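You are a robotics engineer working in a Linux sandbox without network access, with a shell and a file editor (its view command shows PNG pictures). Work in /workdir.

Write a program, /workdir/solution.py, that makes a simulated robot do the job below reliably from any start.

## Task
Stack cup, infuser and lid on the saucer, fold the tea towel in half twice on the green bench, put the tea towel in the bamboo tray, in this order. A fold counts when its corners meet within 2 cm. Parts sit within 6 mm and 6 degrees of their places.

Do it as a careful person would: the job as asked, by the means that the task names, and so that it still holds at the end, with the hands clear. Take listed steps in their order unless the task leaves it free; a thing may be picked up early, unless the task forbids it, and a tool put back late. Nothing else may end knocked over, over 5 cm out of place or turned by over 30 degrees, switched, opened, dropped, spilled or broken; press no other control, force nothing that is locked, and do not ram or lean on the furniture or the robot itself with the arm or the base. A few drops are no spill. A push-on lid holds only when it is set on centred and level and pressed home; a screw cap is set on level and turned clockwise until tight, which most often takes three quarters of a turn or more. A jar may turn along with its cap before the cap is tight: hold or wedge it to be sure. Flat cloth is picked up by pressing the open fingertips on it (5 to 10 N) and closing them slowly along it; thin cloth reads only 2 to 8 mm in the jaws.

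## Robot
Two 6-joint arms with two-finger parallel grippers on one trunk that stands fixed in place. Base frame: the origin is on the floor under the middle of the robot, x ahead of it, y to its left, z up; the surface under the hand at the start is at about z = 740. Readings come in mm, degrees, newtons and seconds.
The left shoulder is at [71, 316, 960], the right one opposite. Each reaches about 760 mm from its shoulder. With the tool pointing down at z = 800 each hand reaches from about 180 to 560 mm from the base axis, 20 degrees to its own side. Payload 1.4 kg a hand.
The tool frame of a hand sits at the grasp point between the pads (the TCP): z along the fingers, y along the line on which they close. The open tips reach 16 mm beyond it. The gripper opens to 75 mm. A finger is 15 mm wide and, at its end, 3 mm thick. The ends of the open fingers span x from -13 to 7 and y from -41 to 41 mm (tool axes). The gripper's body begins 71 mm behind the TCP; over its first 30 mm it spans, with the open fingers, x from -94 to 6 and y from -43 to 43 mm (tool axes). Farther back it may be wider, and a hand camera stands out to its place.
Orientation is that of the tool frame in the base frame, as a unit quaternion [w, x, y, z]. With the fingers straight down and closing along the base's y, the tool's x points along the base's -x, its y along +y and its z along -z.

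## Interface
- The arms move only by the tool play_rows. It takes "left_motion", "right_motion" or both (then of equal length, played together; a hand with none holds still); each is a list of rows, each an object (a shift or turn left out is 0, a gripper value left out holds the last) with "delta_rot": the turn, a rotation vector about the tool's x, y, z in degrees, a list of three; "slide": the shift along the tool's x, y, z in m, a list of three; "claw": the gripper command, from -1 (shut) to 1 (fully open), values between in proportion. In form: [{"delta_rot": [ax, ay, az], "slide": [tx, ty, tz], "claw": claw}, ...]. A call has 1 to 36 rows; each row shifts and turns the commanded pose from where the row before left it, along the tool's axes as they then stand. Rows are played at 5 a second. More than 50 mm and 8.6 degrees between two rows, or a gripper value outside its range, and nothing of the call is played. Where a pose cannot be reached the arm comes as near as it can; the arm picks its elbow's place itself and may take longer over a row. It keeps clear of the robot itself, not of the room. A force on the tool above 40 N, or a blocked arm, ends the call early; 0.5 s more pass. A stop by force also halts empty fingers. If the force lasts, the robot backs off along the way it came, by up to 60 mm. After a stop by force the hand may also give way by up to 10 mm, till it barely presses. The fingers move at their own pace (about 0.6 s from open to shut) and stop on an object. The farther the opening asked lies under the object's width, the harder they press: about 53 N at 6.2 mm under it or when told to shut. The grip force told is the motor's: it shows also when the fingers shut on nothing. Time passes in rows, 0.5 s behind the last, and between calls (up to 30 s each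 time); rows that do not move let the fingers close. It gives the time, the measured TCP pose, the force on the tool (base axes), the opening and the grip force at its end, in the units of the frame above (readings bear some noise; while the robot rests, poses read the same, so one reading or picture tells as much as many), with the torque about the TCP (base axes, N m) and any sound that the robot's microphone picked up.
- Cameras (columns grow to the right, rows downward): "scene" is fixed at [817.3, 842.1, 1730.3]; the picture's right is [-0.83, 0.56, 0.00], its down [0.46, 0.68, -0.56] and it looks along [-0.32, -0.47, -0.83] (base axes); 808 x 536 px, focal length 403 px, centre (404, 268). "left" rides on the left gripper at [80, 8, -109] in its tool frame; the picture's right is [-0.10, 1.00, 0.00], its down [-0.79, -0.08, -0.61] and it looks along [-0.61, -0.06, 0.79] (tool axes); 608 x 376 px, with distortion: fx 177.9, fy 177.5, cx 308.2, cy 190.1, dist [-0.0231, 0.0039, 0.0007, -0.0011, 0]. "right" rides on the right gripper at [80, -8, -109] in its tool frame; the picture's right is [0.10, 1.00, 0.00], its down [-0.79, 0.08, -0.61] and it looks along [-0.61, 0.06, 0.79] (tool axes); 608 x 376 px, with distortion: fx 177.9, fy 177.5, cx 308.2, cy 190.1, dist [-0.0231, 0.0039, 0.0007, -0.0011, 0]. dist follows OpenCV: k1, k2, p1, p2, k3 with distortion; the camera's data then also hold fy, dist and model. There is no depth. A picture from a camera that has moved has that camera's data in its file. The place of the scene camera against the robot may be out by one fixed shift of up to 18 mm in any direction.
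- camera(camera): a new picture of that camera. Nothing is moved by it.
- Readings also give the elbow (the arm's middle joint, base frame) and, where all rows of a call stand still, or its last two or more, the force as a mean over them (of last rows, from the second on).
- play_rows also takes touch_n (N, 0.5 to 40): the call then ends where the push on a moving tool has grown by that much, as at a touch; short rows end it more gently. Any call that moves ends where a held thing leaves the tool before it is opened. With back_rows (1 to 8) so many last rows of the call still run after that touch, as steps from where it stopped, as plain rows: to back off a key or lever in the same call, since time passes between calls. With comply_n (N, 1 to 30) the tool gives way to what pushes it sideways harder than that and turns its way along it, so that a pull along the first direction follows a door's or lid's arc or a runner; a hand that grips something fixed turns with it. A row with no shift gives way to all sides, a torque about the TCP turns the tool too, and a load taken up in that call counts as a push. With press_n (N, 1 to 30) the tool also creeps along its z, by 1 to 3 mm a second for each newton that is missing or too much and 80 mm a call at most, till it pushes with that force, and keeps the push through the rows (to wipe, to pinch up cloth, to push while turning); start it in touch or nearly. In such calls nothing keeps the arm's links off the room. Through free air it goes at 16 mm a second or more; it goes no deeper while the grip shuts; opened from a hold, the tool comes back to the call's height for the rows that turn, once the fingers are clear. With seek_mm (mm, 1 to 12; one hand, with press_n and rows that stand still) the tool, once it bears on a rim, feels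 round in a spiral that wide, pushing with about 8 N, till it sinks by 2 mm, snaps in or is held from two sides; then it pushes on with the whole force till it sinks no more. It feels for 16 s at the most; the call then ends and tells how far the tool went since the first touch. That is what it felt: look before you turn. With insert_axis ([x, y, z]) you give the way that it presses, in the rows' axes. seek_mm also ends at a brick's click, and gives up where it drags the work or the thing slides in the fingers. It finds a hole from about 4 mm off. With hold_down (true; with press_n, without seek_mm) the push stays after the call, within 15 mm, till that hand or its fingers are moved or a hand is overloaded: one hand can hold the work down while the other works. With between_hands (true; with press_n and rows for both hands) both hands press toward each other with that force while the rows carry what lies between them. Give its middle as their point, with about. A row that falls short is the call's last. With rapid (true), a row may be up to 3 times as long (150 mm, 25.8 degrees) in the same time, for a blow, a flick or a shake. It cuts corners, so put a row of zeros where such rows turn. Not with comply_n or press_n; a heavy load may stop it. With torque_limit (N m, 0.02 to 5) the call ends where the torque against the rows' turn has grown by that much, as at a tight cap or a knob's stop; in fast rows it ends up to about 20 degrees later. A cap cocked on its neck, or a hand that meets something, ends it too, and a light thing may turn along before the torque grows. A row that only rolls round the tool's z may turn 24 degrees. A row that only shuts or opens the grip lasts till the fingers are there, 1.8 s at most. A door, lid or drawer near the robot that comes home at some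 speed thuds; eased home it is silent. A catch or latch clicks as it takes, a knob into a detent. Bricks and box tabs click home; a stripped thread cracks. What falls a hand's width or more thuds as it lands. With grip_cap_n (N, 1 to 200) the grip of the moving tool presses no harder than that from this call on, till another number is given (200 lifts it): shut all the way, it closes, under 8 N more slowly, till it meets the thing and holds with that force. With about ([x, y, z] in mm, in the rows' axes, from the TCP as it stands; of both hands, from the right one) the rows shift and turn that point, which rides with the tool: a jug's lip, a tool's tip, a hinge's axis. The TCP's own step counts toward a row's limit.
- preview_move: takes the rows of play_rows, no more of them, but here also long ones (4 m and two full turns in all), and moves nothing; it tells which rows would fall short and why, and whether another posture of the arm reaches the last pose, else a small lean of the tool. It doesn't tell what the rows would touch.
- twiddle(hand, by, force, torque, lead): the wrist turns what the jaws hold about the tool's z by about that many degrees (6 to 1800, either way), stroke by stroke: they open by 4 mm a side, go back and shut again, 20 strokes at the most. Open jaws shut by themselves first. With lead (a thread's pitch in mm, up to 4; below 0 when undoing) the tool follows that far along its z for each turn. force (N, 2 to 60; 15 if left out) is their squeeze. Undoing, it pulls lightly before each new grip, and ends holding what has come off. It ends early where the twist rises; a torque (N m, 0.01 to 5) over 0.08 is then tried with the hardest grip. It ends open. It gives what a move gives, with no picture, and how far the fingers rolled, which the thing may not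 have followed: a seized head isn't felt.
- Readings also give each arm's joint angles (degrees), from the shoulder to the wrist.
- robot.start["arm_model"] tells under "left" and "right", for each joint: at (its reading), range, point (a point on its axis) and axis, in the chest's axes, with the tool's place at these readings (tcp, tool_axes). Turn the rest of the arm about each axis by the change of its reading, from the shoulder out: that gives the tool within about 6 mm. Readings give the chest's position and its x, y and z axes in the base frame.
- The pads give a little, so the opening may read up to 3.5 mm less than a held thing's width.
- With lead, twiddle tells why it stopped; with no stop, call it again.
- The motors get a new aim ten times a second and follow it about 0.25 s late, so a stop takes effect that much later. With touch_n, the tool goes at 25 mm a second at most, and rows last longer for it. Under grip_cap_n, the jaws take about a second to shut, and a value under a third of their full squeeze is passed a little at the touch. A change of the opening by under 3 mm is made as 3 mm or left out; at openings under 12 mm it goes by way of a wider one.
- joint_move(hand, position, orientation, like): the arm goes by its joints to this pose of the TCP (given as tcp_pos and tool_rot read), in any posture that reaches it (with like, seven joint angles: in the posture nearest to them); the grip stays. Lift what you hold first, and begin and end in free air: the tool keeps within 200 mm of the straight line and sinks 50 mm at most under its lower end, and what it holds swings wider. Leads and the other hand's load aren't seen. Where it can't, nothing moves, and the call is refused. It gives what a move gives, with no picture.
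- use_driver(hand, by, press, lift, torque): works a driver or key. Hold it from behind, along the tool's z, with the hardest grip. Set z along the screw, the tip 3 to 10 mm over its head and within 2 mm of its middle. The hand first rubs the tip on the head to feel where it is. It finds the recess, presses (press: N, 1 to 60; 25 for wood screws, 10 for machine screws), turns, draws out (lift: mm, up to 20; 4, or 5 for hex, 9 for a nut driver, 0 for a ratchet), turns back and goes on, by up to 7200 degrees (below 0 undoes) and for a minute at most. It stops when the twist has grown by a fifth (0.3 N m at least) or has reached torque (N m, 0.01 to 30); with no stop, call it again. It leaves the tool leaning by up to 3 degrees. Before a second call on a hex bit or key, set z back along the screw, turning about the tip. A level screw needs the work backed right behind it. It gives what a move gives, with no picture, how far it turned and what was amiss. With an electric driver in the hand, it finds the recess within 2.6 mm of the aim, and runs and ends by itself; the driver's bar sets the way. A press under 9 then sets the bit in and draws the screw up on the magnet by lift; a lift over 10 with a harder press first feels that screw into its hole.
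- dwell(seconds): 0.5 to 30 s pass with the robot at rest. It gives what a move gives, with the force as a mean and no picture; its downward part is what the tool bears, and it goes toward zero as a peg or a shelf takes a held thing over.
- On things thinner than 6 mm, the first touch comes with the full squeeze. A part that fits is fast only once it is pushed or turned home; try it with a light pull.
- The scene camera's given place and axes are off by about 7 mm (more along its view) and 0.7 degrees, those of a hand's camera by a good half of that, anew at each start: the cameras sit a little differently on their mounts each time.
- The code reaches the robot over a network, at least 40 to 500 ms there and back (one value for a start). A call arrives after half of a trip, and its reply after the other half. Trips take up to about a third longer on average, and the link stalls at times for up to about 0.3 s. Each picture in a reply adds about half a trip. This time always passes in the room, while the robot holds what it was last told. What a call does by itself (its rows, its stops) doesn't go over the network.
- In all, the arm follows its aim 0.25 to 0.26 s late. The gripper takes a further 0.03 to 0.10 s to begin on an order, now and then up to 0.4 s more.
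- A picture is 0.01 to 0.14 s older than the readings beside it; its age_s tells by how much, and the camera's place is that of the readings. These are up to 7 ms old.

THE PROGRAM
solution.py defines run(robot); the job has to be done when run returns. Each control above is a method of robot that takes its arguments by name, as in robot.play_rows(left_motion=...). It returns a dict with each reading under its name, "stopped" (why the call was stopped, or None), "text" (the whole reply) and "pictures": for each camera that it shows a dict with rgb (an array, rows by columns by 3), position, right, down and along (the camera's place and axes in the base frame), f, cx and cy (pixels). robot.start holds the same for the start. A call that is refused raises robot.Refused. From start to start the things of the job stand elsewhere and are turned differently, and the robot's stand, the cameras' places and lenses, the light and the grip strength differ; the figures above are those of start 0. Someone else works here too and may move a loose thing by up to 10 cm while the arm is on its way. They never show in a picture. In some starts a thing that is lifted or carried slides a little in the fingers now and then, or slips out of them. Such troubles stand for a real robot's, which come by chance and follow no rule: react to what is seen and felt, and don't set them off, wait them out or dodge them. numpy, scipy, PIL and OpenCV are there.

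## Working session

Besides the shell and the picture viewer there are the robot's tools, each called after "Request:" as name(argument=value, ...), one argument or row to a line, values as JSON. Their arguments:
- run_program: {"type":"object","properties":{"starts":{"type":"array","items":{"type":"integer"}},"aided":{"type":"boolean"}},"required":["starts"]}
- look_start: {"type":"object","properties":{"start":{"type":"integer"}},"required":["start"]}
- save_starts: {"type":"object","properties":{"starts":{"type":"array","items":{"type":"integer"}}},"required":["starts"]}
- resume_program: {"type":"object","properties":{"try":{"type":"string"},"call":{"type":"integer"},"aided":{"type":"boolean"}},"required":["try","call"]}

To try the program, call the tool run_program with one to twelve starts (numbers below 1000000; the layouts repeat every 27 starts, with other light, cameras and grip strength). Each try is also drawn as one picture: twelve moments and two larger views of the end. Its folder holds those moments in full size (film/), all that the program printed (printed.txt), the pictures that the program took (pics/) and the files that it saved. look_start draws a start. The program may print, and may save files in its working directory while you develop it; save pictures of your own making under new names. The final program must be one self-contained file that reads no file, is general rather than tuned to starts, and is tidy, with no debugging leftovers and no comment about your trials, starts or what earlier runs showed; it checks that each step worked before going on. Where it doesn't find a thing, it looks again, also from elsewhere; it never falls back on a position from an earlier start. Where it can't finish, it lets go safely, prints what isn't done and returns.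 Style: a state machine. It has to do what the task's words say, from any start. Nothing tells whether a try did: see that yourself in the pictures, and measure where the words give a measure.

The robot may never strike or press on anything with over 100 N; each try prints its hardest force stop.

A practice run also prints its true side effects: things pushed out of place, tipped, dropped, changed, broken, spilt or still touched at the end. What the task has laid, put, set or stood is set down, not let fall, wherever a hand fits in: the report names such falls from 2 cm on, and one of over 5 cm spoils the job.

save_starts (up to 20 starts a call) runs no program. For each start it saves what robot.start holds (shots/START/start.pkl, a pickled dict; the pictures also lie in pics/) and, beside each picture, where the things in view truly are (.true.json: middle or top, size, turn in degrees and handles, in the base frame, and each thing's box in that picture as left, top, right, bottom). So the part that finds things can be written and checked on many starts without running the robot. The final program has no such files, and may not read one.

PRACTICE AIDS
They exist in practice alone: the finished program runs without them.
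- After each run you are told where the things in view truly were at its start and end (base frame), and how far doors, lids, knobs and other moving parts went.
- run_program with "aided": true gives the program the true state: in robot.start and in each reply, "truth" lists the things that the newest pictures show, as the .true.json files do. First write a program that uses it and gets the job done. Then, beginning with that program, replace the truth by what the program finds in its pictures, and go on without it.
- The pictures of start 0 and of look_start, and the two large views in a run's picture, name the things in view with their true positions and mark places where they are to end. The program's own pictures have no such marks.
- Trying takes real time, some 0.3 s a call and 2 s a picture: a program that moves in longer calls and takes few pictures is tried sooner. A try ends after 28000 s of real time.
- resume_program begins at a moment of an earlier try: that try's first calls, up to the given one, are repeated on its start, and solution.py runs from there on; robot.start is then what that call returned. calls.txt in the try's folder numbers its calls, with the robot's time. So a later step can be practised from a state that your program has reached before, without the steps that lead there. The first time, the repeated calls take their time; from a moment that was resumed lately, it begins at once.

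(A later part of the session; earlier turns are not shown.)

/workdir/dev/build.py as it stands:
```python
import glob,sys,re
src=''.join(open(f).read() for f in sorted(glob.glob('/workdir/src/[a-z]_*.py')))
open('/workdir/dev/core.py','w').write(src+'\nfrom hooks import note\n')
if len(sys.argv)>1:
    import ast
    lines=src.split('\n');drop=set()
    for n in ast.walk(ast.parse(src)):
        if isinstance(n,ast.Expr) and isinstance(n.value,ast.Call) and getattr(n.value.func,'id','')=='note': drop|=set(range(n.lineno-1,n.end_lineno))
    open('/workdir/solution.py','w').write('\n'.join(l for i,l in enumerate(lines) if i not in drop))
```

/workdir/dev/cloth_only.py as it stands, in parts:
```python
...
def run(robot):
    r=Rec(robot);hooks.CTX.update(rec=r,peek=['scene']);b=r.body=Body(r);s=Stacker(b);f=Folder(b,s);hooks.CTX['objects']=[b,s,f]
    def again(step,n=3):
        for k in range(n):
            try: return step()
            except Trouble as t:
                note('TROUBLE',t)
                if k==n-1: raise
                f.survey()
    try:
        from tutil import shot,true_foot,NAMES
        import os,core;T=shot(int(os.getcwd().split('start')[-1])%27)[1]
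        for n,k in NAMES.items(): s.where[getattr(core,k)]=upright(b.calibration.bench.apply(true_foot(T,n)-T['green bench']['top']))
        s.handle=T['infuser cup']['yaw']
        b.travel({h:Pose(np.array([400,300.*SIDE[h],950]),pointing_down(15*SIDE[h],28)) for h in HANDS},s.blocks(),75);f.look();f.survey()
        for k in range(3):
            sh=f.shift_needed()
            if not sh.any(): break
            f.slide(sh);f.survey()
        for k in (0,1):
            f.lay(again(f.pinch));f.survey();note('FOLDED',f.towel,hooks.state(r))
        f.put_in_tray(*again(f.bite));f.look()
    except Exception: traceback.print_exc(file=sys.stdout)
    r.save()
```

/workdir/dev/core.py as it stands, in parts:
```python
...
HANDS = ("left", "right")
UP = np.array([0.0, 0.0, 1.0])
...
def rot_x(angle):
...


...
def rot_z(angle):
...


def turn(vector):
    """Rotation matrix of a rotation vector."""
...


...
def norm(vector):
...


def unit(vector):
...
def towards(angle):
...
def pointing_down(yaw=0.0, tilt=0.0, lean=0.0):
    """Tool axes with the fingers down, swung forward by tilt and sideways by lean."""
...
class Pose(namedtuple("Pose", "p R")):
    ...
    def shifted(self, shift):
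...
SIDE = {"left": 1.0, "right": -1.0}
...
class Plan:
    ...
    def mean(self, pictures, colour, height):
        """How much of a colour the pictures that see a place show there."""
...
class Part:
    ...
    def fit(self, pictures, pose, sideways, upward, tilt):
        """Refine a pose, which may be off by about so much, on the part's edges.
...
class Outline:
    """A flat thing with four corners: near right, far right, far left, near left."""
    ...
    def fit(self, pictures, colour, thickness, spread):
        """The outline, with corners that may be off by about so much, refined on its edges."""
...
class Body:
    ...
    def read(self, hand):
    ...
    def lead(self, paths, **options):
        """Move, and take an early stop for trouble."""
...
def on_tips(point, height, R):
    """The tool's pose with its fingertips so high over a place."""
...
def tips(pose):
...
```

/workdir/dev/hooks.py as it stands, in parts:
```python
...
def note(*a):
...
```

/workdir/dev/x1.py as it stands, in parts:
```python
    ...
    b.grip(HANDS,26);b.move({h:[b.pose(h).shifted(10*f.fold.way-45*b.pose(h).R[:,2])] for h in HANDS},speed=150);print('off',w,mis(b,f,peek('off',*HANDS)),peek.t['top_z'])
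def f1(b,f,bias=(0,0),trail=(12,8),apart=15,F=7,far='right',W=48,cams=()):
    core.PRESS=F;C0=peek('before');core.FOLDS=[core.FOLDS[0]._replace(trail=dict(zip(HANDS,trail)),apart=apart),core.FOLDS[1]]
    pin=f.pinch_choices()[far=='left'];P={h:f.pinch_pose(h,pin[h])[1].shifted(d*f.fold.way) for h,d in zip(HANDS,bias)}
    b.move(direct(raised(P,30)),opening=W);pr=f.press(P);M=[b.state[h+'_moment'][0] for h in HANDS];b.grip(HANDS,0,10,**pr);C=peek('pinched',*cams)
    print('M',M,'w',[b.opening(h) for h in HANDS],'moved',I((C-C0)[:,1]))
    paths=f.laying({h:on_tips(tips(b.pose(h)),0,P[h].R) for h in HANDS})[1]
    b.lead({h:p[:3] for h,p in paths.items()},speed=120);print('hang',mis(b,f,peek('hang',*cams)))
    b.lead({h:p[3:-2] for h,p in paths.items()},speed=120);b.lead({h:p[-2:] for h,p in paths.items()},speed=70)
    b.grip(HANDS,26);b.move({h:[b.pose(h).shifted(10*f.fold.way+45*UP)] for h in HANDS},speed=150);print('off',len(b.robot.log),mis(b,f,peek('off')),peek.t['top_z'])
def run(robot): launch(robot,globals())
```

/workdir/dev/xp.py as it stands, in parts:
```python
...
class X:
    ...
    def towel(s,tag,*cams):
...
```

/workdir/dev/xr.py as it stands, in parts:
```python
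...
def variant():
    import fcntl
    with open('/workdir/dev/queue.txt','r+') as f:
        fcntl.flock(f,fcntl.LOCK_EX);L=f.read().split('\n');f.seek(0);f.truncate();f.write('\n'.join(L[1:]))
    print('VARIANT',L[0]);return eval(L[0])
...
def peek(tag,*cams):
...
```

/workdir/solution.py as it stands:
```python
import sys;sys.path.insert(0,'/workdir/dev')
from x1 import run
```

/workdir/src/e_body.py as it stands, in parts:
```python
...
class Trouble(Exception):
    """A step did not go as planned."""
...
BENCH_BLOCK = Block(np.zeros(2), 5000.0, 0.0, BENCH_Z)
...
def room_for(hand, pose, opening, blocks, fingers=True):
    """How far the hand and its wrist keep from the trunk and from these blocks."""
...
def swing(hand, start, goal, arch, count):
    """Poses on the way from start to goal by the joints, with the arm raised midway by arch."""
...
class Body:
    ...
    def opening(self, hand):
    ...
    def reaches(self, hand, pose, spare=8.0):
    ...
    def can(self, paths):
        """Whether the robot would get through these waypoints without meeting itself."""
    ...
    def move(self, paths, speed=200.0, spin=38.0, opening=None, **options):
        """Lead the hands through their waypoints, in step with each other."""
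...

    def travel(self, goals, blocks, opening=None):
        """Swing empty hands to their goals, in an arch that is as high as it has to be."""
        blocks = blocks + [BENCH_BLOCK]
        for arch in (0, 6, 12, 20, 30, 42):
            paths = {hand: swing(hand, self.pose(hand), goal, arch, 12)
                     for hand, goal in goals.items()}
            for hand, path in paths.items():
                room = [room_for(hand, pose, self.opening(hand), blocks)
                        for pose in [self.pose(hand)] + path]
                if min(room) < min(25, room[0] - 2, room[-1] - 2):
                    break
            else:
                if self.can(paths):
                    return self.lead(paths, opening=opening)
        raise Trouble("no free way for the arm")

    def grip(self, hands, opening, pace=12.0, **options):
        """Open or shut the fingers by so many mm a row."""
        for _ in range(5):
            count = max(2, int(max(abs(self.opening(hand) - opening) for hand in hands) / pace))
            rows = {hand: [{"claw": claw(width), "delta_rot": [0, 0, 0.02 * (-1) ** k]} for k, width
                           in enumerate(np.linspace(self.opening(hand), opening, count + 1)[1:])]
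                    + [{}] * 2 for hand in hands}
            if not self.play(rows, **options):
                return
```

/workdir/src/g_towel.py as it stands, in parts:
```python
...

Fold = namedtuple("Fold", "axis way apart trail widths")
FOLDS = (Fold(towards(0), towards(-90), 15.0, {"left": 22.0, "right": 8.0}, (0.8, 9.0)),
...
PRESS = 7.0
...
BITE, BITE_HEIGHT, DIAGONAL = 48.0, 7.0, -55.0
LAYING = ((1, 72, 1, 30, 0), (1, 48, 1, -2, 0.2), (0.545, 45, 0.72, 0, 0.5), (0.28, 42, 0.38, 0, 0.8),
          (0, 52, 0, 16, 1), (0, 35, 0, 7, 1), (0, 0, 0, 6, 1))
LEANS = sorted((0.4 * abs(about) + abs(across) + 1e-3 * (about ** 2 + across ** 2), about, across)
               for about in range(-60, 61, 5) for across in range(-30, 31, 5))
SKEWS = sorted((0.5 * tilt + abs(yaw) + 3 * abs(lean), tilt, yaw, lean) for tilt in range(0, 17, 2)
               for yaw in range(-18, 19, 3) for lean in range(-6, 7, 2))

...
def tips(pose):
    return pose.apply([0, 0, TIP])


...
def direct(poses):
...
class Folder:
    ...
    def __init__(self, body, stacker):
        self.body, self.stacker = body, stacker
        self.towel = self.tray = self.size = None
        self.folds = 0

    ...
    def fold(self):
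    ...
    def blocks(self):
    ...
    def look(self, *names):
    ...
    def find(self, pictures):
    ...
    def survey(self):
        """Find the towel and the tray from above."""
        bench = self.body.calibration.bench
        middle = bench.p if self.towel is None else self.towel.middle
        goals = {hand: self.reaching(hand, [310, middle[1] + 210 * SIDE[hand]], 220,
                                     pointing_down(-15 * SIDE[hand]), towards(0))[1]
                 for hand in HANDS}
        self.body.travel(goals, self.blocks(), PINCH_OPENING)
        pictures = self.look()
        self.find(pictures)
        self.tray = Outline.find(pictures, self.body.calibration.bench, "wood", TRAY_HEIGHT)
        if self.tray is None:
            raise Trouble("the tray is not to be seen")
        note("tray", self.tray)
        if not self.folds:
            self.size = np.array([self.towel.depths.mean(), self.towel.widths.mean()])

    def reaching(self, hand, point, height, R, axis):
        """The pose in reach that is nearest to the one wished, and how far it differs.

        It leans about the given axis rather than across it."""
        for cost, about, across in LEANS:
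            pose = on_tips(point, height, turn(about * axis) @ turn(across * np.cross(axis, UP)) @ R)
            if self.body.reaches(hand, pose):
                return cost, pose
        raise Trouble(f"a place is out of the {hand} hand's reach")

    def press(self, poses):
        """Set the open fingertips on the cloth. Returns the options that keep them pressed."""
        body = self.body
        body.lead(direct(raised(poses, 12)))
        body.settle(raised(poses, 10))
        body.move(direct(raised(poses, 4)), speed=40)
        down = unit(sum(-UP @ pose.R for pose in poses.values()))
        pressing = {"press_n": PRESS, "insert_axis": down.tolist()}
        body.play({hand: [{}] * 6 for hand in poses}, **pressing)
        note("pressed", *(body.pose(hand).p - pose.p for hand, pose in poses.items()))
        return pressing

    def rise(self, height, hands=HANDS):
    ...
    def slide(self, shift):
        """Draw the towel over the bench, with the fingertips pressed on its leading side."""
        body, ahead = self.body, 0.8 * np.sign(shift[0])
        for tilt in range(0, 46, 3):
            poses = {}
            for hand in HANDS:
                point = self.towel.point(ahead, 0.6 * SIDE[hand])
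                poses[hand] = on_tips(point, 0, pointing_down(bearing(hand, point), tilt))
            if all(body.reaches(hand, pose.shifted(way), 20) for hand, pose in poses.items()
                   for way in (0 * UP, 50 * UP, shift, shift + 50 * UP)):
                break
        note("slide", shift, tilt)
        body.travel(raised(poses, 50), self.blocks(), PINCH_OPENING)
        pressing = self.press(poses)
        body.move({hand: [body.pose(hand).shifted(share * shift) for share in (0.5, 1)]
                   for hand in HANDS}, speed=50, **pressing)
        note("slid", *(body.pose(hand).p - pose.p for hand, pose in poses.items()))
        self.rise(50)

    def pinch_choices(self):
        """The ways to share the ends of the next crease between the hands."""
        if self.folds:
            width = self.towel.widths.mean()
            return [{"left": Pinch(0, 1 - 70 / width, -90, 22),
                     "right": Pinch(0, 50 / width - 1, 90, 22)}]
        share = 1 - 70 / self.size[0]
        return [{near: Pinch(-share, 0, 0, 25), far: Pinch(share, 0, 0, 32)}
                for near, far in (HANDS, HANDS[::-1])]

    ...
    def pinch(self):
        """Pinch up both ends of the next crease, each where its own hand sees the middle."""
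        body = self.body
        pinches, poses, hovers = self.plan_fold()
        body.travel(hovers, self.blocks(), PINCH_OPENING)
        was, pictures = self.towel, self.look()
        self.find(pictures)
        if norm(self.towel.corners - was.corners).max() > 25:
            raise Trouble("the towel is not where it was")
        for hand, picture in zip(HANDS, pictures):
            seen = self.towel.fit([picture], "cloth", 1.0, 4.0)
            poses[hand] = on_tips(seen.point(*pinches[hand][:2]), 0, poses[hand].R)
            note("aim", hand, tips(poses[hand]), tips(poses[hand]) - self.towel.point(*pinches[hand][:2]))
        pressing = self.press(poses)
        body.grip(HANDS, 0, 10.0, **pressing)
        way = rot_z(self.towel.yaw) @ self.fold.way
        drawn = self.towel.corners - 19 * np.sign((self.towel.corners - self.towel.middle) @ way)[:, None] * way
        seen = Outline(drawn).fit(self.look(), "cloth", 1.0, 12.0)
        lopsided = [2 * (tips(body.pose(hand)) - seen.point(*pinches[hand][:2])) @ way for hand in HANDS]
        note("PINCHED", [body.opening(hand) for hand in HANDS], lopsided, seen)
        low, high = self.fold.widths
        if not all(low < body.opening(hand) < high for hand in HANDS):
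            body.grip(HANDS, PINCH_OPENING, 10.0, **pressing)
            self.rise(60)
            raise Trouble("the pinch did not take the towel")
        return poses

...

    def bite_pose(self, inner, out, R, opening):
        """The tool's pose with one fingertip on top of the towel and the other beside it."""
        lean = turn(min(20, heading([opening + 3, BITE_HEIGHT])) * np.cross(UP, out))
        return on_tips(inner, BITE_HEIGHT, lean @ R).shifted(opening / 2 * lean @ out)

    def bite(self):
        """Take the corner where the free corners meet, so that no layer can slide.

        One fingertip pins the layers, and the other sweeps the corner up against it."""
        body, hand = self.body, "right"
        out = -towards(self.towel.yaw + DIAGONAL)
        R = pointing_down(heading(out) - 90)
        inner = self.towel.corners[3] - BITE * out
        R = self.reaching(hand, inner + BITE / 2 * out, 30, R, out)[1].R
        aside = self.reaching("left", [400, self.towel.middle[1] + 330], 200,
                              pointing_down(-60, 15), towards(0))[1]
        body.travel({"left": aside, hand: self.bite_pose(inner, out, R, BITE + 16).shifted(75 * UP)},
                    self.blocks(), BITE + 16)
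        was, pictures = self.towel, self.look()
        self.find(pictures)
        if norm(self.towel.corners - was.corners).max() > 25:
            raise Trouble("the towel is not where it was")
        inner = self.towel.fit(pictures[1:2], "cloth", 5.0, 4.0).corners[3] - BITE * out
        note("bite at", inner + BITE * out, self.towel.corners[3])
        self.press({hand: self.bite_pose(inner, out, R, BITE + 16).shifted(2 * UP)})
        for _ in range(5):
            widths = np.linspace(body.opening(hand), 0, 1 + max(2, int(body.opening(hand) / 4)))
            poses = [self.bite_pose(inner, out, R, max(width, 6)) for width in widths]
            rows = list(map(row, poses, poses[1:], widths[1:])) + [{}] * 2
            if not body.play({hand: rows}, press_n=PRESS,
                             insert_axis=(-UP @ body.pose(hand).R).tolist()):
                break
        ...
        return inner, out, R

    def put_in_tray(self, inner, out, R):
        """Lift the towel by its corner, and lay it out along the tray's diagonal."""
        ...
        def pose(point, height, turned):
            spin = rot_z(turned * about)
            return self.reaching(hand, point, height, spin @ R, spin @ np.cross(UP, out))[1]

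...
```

View /tmp/a.png

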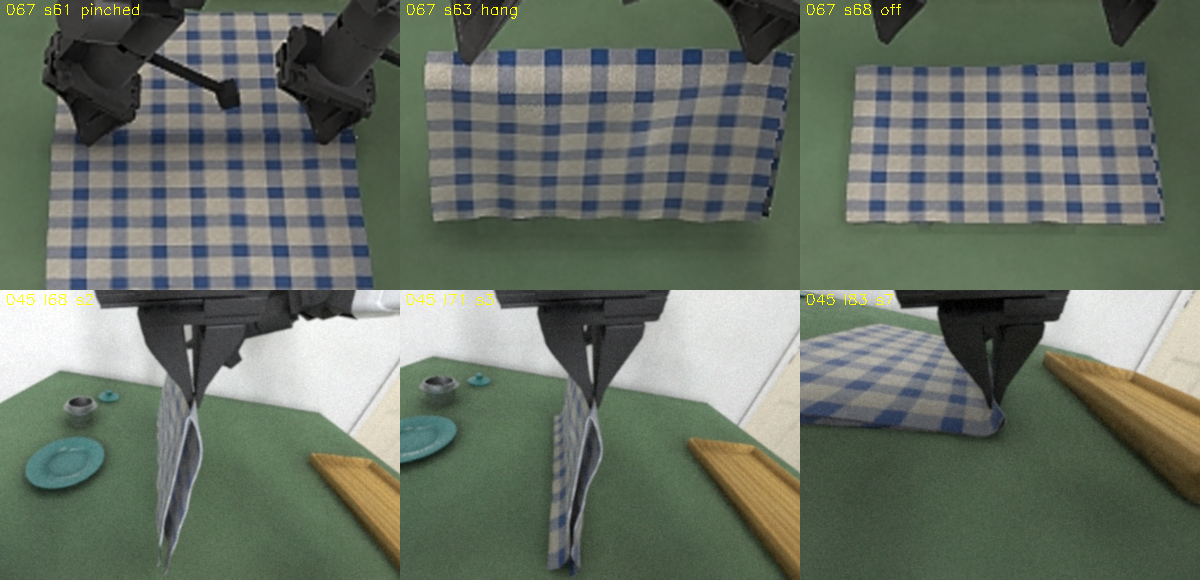

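```bash
cd /workdir
python3 - <<'E'
s=open('dev/x1.py').read()
s=s.replace("W=48,cams=()):\n    core.PRESS=F;C0=peek('before');core.FOLDS","W=48,cams=(),same=0,low=None):\n    core.PRESS=F;C0=peek('before');core.FOLDS")
s=s.replace("""for h in HANDS})[1]
    b.lead({h:p[:3] for h,p in paths.items()},speed=120);print('hang'""","""for h in HANDS})[1]
    ln=lambda p:np.degrees(np.arcsin(p.R[1,2]))
    if same:
        for k in range(7):
            p,q=paths['left'][k],paths['right'][k];paths['left'][k]=on_tips(tips(p),tips(p)[2]-740,rot_x((ln(q)-ln(p))*1.1*same)@p.R)
    print([[round(ln(p)) for p in paths[h]] for h in HANDS],b.can(paths))
    b.lead({h:p[:3] for h,p in paths.items()},speed=120);print('hang'""")
open('dev/x1.py','w').write(s)
open('dev/queue.txt','w').write("""dict(run='044_start17',call=51,do='f1',apart=0,trail=(12,12),same=1)
""")
E
```

```text
(no output)
```

Request:
resume_program(
  try="044_start17",
  call=51,
  aided=true,
)

```text
start 17: the program ran to its end; ended at 68 s after 12 calls; force stops 0; side effects: tea towel is still touched; picture: runs/069_start17/film.png
truly, at the start (base frame, mm): saucer middle [460.0, 343.0, 748.0], turned -80.0 degrees; infuser cup middle [242.0, 377.0, 776.0], turned 62.0 degrees; steel infuser middle [599.0, 383.0, 769.0], turned 141.0 degrees; cup lid middle [731.0, 358.0, 755.0], turned 56.0 degrees; tea towel middle [378.0, -3.0, 741.0], its own corners [[230.0, -234.0, 741.0], [540.0, -228.0, 741.0], [529.0, 230.0, 741.0], [215.0, 221.0, 743.0]], 99% lying open; green bench top [545.0, 0.0, 740.0], turned -90.0 degrees; linen tray top [395.0, -370.0, 745.0], turned -90.0 degrees; bamboo tray middle [395.0, -370.0, 755.0], turned -90.0 degrees
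truly, at the end (base frame, mm): saucer middle [460.0, 343.0, 748.0], turned -80.0 degrees; infuser cup middle [242.0, 377.0, 776.0], turned 62.0 degrees; steel infuser middle [599.0, 383.0, 769.0], turned 141.0 degrees; cup lid middle [731.0, 358.0, 755.0], turned 56.0 degrees; tea towel middle [452.0, 29.0, 782.0], its own corners [[299.0, -112.0, 741.0], [614.0, -109.0, 741.0], [601.0, 184.0, 741.0], [288.0, 160.0, 743.0]], 63% lying open; green bench top [545.0, 0.0, 740.0], turned -90.0 degrees; linen tray top [395.0, -370.0, 745.0], turned -90.0 degrees; bamboo tray middle [395.0, -370.0, 755.0], turned -90.0 degrees
VARIANT dict(run='044_start17',call=51,do='f1',apart=0,trail=(12,12),same=1)
M [-0.03, -0.04] w [2.4, 1.8] moved [15,20,-12,-21]
[[5, 25, 46, 38, 18, 8, 10, 11, 11], [5, 26, 47, 39, 18, 8, 10, 10, 10]] False
Traceback (most recent call last):
  File "/workdir/dev/xr.py", line 25, in launch
    try: table[v.pop('do')](b,f,**v)
         ~~~~~~~~~~~~~~~~~~^^^^^^^^^
  File "/workdir/dev/x1.py", line 64, in f1
    b.lead({h:p[:3] for h,p in paths.items()},speed=120);print('hang',mis(b,f,peek('hang',*cams)))
    ~~~~~~^^^^^^^^^^^^^^^^^^^^^^^^^^^^^^^^^^^^^^^^^^^^^^
  File "/workdir/dev/core.py", line 994, in lead
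    raise Trouble(f"the arm stopped ({stopped})")
core.Trouble: the arm stopped (out of reach)
```

```bash
cd /workdir; cat runs/038*/printed.txt | cut -c1-260; grep -E "BITTEN|laid|END|bite at" runs/044_start*/notes.txt | cut -c1-220; cat runs/033*/printed.txt | cut -c1-200 | tail -4; tail -2 runs/033*/calls.txt | cut -c1-150; ls runs/033*
```

```text
VARIANT dict()
pressed [1.4 0.6 1.3] [0.21, 0.11, -0.02]
[26] CARRY w3.6 gap33.7 [[4, 4, -8], [0, -3, -16], [9, 4, -17], [-14, -5, 6]] hang33.1 laid35.6 -> [[4, 0], [-3, 1], [3, -8], [-4, 6]] GAP 17.6 767.0 0.25 outline [[-109, -82], [118, -75], [106, 73], [-106, 73]]
runs/044_start17/notes.txt:[145 174] bite at [293.2,70.9,740.0] [292.6,72.5,740.0]
runs/044_start17/notes.txt:[150 184] !BITTEN 3.90 || GAP 26.0 [[-9,-4,6],[-1,-4,-11],[5,1,-8],[4,7,12]] at [321,42,754] top 769.0
runs/044_start17/notes.txt:[159 203] !END || GAP 28.1 [[-10,13,4],[0,-1,-7],[7,-7,-6],[2,-4,9]] at [495,-310,753] top 772.0
runs/044_start5/notes.txt:[86 130] bite at [283.1,60.6,740.0] [282.4,61.7,740.0]
runs/044_start5/notes.txt:[92 144] !BITTEN 3.00 || GAP 32.3 [[-6,-10,0],[1,-3,-3],[8,19,-2],[-4,-5,6]] at [312,39,743] top 770.0
runs/044_start5/notes.txt:[101 166] !END || HALF [-7,2,-9] [9,1,-31] at [[532,-261],[318,-387]] top 810.0
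VARIANT dict(lean=20)
[array([423.2,  40.8, 750.8]), array([ 422.7, -127.5,  752. ])]
[23] G2 w[4.2, 4.6] moved[21, -19, -18, 22] hangz[37, 29, 30, 30] down 10.0 -> [[2, 2], [-3, -5], [5, 1], [-3, 2]] GAP 10.0 760.0
47 81.1 s camera
48 81.5 s camera
calls.txt
data.pkl
film
film.png
pics
printed.txt
solution.py
```

```bash
cd /workdir
python3 - <<'E'
s=open('src/g_towel.py').read()
a=s.index('Fold = namedtuple');b=s.index('LAYING = ')
s=s[:a]+'''Fold = namedtuple("Fold", "way press trail")
FOLDS = (Fold(towards(-90), 7.0, {"left": 20.0, "right": 6.0}),
         Fold(towards(0), 20.0, {"left": 30.0, "right": 30.0}))
Pinch = namedtuple("Pinch", "ahead left yaw tilt")
PINCH_OPENING = 48.0
NEAREST_HEM, SPINE_Y = 294.0, -105.0
TRAY_HEIGHT = 30.0
BITE, BITE_HEIGHT, DIAGONAL = 48.0, 7.0, -55.0
EASINGS = ((1, 0), (0.6, 0), (0.6, 15), (0.25, 15), (0, 30), (-0.5, 30), (-1, 45))
'''+s[b:]
s=s.replace('''    def press(self, poses):''','''    def press(self, poses, force):''').replace('"press_n": PRESS, "insert_axis": down','"press_n": force, "insert_axis": down')
s=s.replace('''        pressing = self.press(poses)
        body.move({hand: [body.pose(hand).shifted(share * shift) for share in (0.5, 1)]
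                   for hand in HANDS}, speed=50, **pressing)''','''        pressing = self.press(poses, FOLDS[0].press)
        apart = {hand: [0, 7 * SIDE[hand], 0] for hand in HANDS}
        body.move({hand: [body.pose(hand).shifted(share * (shift + apart[hand])) for share in (0.5, 1)]
                   for hand in HANDS}, speed=50, **pressing)''')
a=s.index('    def pinch_choices');b=s.index('    def bite_pose')
s=s[:a]+'''    def pinches(self):
        """Where and how the hands take the ends of the next crease."""
        if self.folds:
            width = self.towel.widths.mean()
            return {"left": Pinch(0, 1 - 70 / width, -90, 22),
                    "right": Pinch(0, 50 / width - 1, 90, 22)}
        share = 1 - 70 / self.size[0]
        return {"left": Pinch(-share, 0, 0, 25), "right": Pinch(share, 0, 0, 32)}

    def pinch_pose(self, hand, pinch):
        """The pose in reach that comes nearest to a pinch."""
        point = self.towel.point(pinch.ahead, pinch.left)
        for _, tilt, yaw in SKEWS:
            pose = on_tips(point, 0, pointing_down(self.towel.yaw + pinch.yaw + yaw, pinch.tilt + tilt))
            if self.body.reaches(hand, pose):
                note("skew", hand, tilt, yaw)
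                return pose
        raise Trouble(f"the towel is out of the {hand} hand's reach")

    def laying(self, poses, trailing, outward):
        """The hands' ways from a pinch: up till the towel hangs free, then down in an arc that
        lays both its halves out, and on a little to draw them taut."""
        fold, (right, left) = self.fold, self.lane
        hang = abs(fold.way[:2]) @ self.size / 2 - 19
        middle = sum(map(tips, poses.values())) / 2
        if self.folds:
            end = np.array([self.near_hem + (40 + hang if fold.way[0] > 0 else 20) + outward, middle[1], 0])
        else:
            spine = max(right + 36, min(SPINE_Y, left - hang - 80))
            end = np.array([self.near_hem + self.size[0] / 2 + outward, spine, 0])
        stations = [(end - (share * hang + run) * fold.way, rest * hang + height, 1, trail)
                    for share, run, rest, height, trail in LAYING]
        stations[:0] = (middle, 60, 0, 0), (0.7 * middle + 0.3 * stations[0][0], hang - 10, 0.5, 0)
        paths = {hand: [] for hand in HANDS}
        for place, height, turned, trail in stations:
            spin = rot_z(-turned * self.towel.yaw)
            axis = spin @ rot_z(self.towel.yaw) @ np.cross(UP, fold.way)
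            for hand, pose in poses.items():
                offset = spin @ (tips(pose) - middle)
                lean = turn(trail * fold.trail[hand] * (1 if hand == "right" else trailing) * axis)
                paths[hand].append(self.reaching(hand, place + offset + 1.5 * unit(offset), height,
                                                 lean @ spin @ pose.R, axis))
        return paths

    def plan_laying(self, poses, approach):
        """The first way of laying down, from the best to the easiest, that the arms get through."""
        for easing in EASINGS:
            paths = self.laying(poses, *easing)
            if self.body.can({hand: approach[hand] + paths[hand] for hand in HANDS}):
                note("easing", easing, *([np.degrees(np.arcsin(-p.R[:, 2] @ self.fold.way)) for p in paths[h]] for h in HANDS))
                return paths
        raise Trouble("the arms would be in each other's way")

    def look_again(self):
        """Take new pictures, and make sure that the towel has stayed where it was."""
        was, pictures = self.towel, self.look()
        self.find(pictures)
        if norm(self.towel.corners - was.corners).max() > 25:
            raise Trouble("the towel is not where it was")
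        return pictures

    def pinch(self):
        """Pinch up both ends of the next crease, each where its own hand sees the middle."""
        body, pinches = self.body, self.pinches()
        poses = {hand: self.pinch_pose(hand, pinches[hand]) for hand in HANDS}
        hovers = {hand: self.reaching(hand, tips(pose) + [0, 45 * SIDE[hand], 0], 85, pose.R,
                                      np.cross(UP, self.fold.way)) for hand, pose in poses.items()}
        body.travel(hovers, self.blocks(), PINCH_OPENING)
        self.plan_laying(poses, direct(poses))
        for hand, picture in zip(HANDS, self.look_again()):
            seen = self.towel.fit([picture], "cloth", 1.0, 4.0)
            poses[hand] = on_tips(seen.point(*pinches[hand][:2]), 0, poses[hand].R)
        note("aim", *map(tips, poses.values()))
        pressing = self.press(poses, self.fold.press)
        body.grip(HANDS, 0, 10.0, **pressing)
        way = rot_z(self.towel.yaw) @ self.fold.way
        drawn = self.towel.corners - 12 * np.sign((self.towel.corners - self.towel.middle) @ way)[:, None] * way
        seen = Outline(drawn).fit(self.look(), "cloth", 1.0, 12.0)
        lopsided = [2 * (tips(body.pose(hand)) - seen.point(*pinches[hand][:2])) @ way for hand in HANDS]
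        note("PINCHED", [body.opening(hand) for hand in HANDS], lopsided, seen)
        if not all(body.opening(hand) > 0.8 for hand in HANDS):
            body.grip(HANDS, PINCH_OPENING, 10.0, **pressing)
            self.rise(60)
            raise Trouble("the pinch did not take the towel")
        self.grasps = {hand: on_tips(tips(body.pose(hand)), 0, pose.R) for hand, pose in poses.items()}

    def lay(self):
        """Lift the pinched towel, lay it down folded and let go."""
        body = self.body
        paths = self.plan_laying(self.grasps, {hand: [] for hand in HANDS})
        body.lead({hand: path[:3] for hand, path in paths.items()}, speed=120)
        note("top", [body.opening(hand) for hand in HANDS])
        body.lead({hand: path[3:-2] for hand, path in paths.items()}, speed=120)
        body.lead({hand: path[-2:] for hand, path in paths.items()}, speed=70)
        note("down", *(tips(body.pose(hand)) for hand in HANDS))
        body.grip(HANDS, 26)
        body.move({hand: [body.pose(hand).shifted(6 * self.fold.way + 45 * UP)] for hand in HANDS},
                  speed=150)
        self.folds += 1

'''+s[b:]
s=s.replace('''SKEWS = sorted((0.5 * tilt + abs(yaw) + 3 * abs(lean), tilt, yaw, lean) for tilt in range(0, 17, 2)
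               for yaw in range(-18, 19, 3) for lean in range(-6, 7, 2))''','''SKEWS = sorted((0.5 * tilt + abs(yaw), tilt, yaw) for tilt in range(0, 21, 2)
               for yaw in range(-18, 19, 3))''')
s=s.replace('''        """The pose in reach that is nearest to the one wished, and how far it differs.

        It leans about the given axis rather than across it."""
        for cost, about, across in LEANS:''','''        """The pose in reach that is nearest to the one wished.

        It leans about the given axis rather than across it."""
        for _, about, across in LEANS:''').replace("return cost, pose\n        raise Trouble(f\"a place","return pose\n        raise Trouble(f\"a place")
s=s.replace("towards(0))[1]\n","towards(0))\n").replace("R, out)[1].R","R, out).R").replace("spin @ np.cross(UP, out))[1]","spin @ np.cross(UP, out))")
s=s.replace("self.towel = self.tray = self.size = None","self.towel = self.tray = self.size = self.grasps = None")
s=s.replace('''        was, pictures = self.towel, self.look()
        self.find(pictures)
        if norm(self.towel.corners - was.corners).max() > 25:
            raise Trouble("the towel is not where it was")
        inner =''','''        pictures = self.look_again()
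        inner =''').replace("BITE + 16).shifted(2 * UP)})","BITE + 16).shifted(2 * UP)}, 7)").replace("press_n=PRESS","press_n=7")
open('src/g_towel.py','w').write(s)
s=open('src/e_body.py').read()
a=s.index('    def travel(');b=s.index('    def grip(')
s=s[:a]+'''    def way_for(self, goals, blocks):
        """Swings to these goals, in an arch that is as high as it has to be; None if there is none."""
        for arch in (0, 6, 12, 20, 30, 42):
            paths = {hand: swing(hand, self.pose(hand), goal, arch, 12)
                     for hand, goal in goals.items()}
            rooms = [[room_for(hand, pose, self.opening(hand), blocks + [BENCH_BLOCK])
                      for pose in [self.pose(hand)] + path] for hand, path in paths.items()]
            clear = all(min(room) >= min(25, room[0] - 2, room[-1] - 2) for room in rooms)
            if clear and self.can(paths):
                return paths
        return None

    def travel(self, goals, blocks, opening=None):
        """Swing empty hands to their goals: together if they can, else one after the other."""
        for hands in [list(goals)] + [[hand] for hand in goals if len(goals) > 1]:
            paths = self.way_for({hand: goals[hand] for hand in hands}, blocks)
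            if paths:
                self.lead(paths, opening=opening)
                rest = {hand: goal for hand, goal in goals.items() if hand not in hands}
                return rest and self.travel(rest, blocks, opening)
        raise Trouble("no free way for the arm")

'''+s[b:]
open('src/e_body.py','w').write(s)
s=open('dev/cloth_only.py').read()
s=s.replace("f.lay(again(f.pinch));f.survey()","again(f.pinch);f.lay();f.survey()").replace("        f.put_in_tray(*again(f.bite));f.look()\n","")
open('dev/cloth_only.py','w').write(s)
E
python3 dev/build.py; cp dev/cloth_only.py solution.py; grep -n "\[1\]" src/g_towel.py
```

```text
59:        return self.tray.corners[:, 1].max(), self.stacker.where[SAUCER].p[1] - SAUCER.radius
85:        goals = {hand: self.reaching(hand, [310, middle[1] + 210 * SIDE[hand]], 220,
128:        aside = max(0, right + half - towel.middle[1]) - max(0, towel.middle[1] + half - left)
177:            end = np.array([self.near_hem + (40 + hang if fold.way[0] > 0 else 20) + outward, middle[1], 0])
265:        aside = self.reaching("left", [400, self.towel.middle[1] + 330], 200,
```

Request:
run_program(
  starts=[4,5,11,17],
  aided=true,
)

```text
start 4: the program ran to its end; ended at 41 s after 62 calls; force stops 0; side effects: none; picture: runs/070_start4/film.png
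truly, at the start (base frame, mm): saucer middle [438.0, 134.0, 748.0], turned 90.0 degrees; infuser cup middle [281.0, 247.0, 776.0], turned 86.0 degrees; steel infuser middle [660.0, 63.0, 769.0], turned 37.0 degrees; cup lid middle [560.0, 215.0, 755.0], turned -119.0 degrees; tea towel middle [385.0, -203.0, 741.0], its own corners [[236.0, -434.0, 741.0], [547.0, -428.0, 741.0], [536.0, 30.0, 741.0], [222.0, 21.0, 743.0]], 98% lying open; green bench top [545.0, -200.0, 740.0], turned -90.0 degrees; linen tray top [395.0, -570.0, 745.0], turned -90.0 degrees
truly, at the end (base frame, mm): saucer middle [438.0, 134.0, 748.0], turned 90.0 degrees; infuser cup middle [281.0, 247.0, 776.0], turned 86.0 degrees; steel infuser middle [660.0, 63.0, 769.0], turned 37.0 degrees; cup lid middle [560.0, 215.0, 755.0], turned -119.0 degrees; tea towel middle [467.0, -210.0, 741.0], its own corners [[318.0, -442.0, 741.0], [634.0, -433.0, 741.0], [615.0, 25.0, 741.0], [302.0, 12.0, 743.0]], 100% lying open; green bench top [545.0, -200.0, 740.0], turned -90.0 degrees; linen tray top [395.0, -570.0, 745.0], turned -90.0 degrees; bamboo tray middle [395.0, -570.0, 755.0], turned -90.0 degrees
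[34 25] TROUBLE the arms would be in each other's way
[48 32] TROUBLE the arms would be in each other's way
[62 39] TROUBLE the arms would be in each other's way
Traceback (most recent call last):
  File "solution.py", line 25, in run
    again(f.pinch);f.lay();f.survey();note('FOLDED',f.towel,hooks.state(r))
    ~~~~~^^^^^^^^^
  File "solution.py", line 9, in again
    try: return step()
                ~~~~^^
  File "/workdir/dev/core.py", line 1531, in pinch
    self.plan_laying(poses, direct(poses))
    ~~~~~~~~~~~~~~~~^^^^^^^^^^^^^^^^^^^^^^
  File "/workdir/dev/core.py", line 1514, in plan_laying
    raise Trouble("the arms would be in each other's way")
core.Trouble: the arms would be in each other's way

start 5: the program ran to its end; ended at 85 s after 70 calls; force stops 0; side effects: none; picture: runs/070_start5/film.png
truly, at the start (base frame, mm): saucer middle [473.0, 415.0, 748.0], turned -103.0 degrees; infuser cup middle [319.0, 376.0, 776.0], turned 65.0 degrees; steel infuser middle [652.0, 495.0, 769.0], turned -136.0 degrees; cup lid middle [688.0, 261.0, 755.0], turned -98.0 degrees; tea towel middle [427.0, 63.0, 741.0], its own corners [[295.0, -177.0, 741.0], [604.0, -150.0, 741.0], [561.0, 306.0, 741.0], [249.0, 275.0, 743.0]], 99% lying open; green bench top [595.0, 50.0, 740.0], turned -90.0 degrees; linen tray top [445.0, -320.0, 745.0], turned -90.0 degrees; bamboo tray middle [445.0, -320.0, 755.0], turned -90.0 degrees
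truly, at the end (base frame, mm): saucer middle [473.0, 415.0, 748.0], turned -103.0 degrees; infuser cup middle [319.0, 376.0, 776.0], turned 65.0 degrees; steel infuser middle [652.0, 495.0, 769.0], turned -136.0 degrees; cup lid middle [688.0, 261.0, 755.0], turned -98.0 degrees; tea towel middle [462.0, 5.0, 741.0], its own corners [[296.0, 101.0, 741.0], [609.0, 124.0, 741.0], [616.0, 123.0, 742.0], [299.0, 108.0, 744.0]], 52% lying open; green bench top [595.0, 50.0, 740.0], turned -90.0 degrees; linen tray top [445.0, -320.0, 745.0], turned -90.0 degrees; bamboo tray middle [445.0, -320.0, 755.0], turned -90.0 degrees
[44 60] PINCHED [1.9,2.2] [5.9,9.8]
Traceback (most recent call last):
  File "solution.py", line 25, in run
    again(f.pinch);f.lay();f.survey();note('FOLDED',f.towel,hooks.state(r))
                           ~~~~~~~~^^
  File "/workdir/dev/core.py", line 1400, in survey
    self.body.travel(goals, self.blocks(), PINCH_OPENING)
    ~~~~~~~~~~~~~~~~^^^^^^^^^^^^^^^^^^^^^^^^^^^^^^^^^^^^^
  File "/workdir/dev/core.py", line 1024, in travel
    raise Trouble("no free way for the arm")
core.Trouble: no free way for the arm

start 11: the program ran to its end; ended at 65 s after 50 calls; force stops 0; side effects: none; picture: runs/070_start11/film.png
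truly, at the start (base frame, mm): saucer middle [363.0, 295.0, 748.0], turned -97.0 degrees; infuser cup middle [215.0, 260.0, 776.0], turned 90.0 degrees; steel infuser middle [627.0, 168.0, 769.0], turned -136.0 degrees; cup lid middle [457.0, 450.0, 755.0], turned -42.0 degrees; tea towel middle [336.0, -20.0, 741.0], its own corners [[184.0, -249.0, 741.0], [495.0, -247.0, 741.0], [490.0, 211.0, 741.0], [176.0, 206.0, 743.0]], 99% lying open; green bench top [495.0, -50.0, 740.0], turned -90.0 degrees; linen tray top [345.0, -420.0, 745.0], turned -90.0 degrees; bamboo tray middle [345.0, -420.0, 755.0], turned -90.0 degrees
truly, at the end (base frame, mm): saucer middle [363.0, 295.0, 748.0], turned -97.0 degrees; infuser cup middle [215.0, 260.0, 776.0], turned 90.0 degrees; steel infuser middle [641.0, 173.0, 769.0], turned -123.0 degrees; cup lid middle [457.0, 450.0, 755.0], turned -42.0 degrees; tea towel middle [458.0, 2.0, 742.0], its own corners [[294.0, 102.0, 741.0], [610.0, 116.0, 741.0], [615.0, 117.0, 743.0], [299.0, 110.0, 744.0]], 52% lying open; green bench top [495.0, -50.0, 740.0], turned -90.0 degrees; linen tray top [345.0, -420.0, 745.0], turned -90.0 degrees; bamboo tray middle [345.0, -420.0, 755.0], turned -90.0 degrees
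[41 46] PINCHED [2.0,2.5] [-0.2,4.9]
Traceback (most recent call last):
  File "solution.py", line 25, in run
    again(f.pinch);f.lay();f.survey();note('FOLDED',f.towel,hooks.state(r))
                           ~~~~~~~~^^
  File "/workdir/dev/core.py", line 1400, in survey
    self.body.travel(goals, self.blocks(), PINCH_OPENING)
    ~~~~~~~~~~~~~~~~^^^^^^^^^^^^^^^^^^^^^^^^^^^^^^^^^^^^^
  File "/workdir/dev/core.py", line 1021, in travel
    self.lead(paths, opening=opening)
    ~~~~~~~~~^^^^^^^^^^^^^^^^^^^^^^^^
  File "/workdir/dev/core.py", line 994, in lead
    raise Trouble(f"the arm stopped ({stopped})")
core.Trouble: the arm stopped (out of reach)

start 17: the program ran to its end; ended at 98 s after 81 calls; force stops 0; side effects: none; picture: runs/070_start17/film.png
truly, at the start (base frame, mm): saucer middle [460.0, 343.0, 748.0], turned -80.0 degrees; infuser cup middle [242.0, 377.0, 776.0], turned 62.0 degrees; steel infuser middle [599.0, 383.0, 769.0], turned 141.0 degrees; cup lid middle [731.0, 358.0, 755.0], turned 56.0 degrees; tea towel middle [378.0, -3.0, 741.0], its own corners [[230.0, -234.0, 741.0], [540.0, -228.0, 741.0], [529.0, 230.0, 741.0], [215.0, 221.0, 743.0]], 99% lying open; green bench top [545.0, 0.0, 740.0], turned -90.0 degrees; linen tray top [395.0, -370.0, 745.0], turned -90.0 degrees; bamboo tray middle [395.0, -370.0, 755.0], turned -90.0 degrees
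truly, at the end (base frame, mm): saucer middle [460.0, 343.0, 748.0], turned -80.0 degrees; infuser cup middle [242.0, 377.0, 776.0], turned 62.0 degrees; steel infuser middle [599.0, 383.0, 769.0], turned 141.0 degrees; cup lid middle [731.0, 358.0, 755.0], turned 56.0 degrees; tea towel middle [394.0, -2.0, 745.0], its own corners [[300.0, 97.0, 741.0], [343.0, 116.0, 748.0], [353.0, 117.0, 741.0], [321.0, 109.0, 746.0]], 27% lying open; green bench top [545.0, 0.0, 740.0], turned -90.0 degrees; linen tray top [395.0, -370.0, 745.0], turned -90.0 degrees; bamboo tray middle [395.0, -370.0, 755.0], turned -90.0 degrees
[42 44] PINCHED [2.4,1.8] [-2.8,1.1]
[54 60] FOLDED [450,-5] yaw 1.4 d[321,329] w[230,227]  || HALF [-9,-8,-4] [-13,8,-2] at [[294,109],[612,107]] top 755.0
[70 81] PINCHED [6.9,3.0] [2.4,2.3]
[81 97] FOLDED [390,-8] yaw -0.8 d[160,174] w[223,248]  || GAP 56.6 [[-29,-13,-3],[14,6,4],[24,7,-3],[-8,-1,2]] at [331,109,744] top 768.0
```

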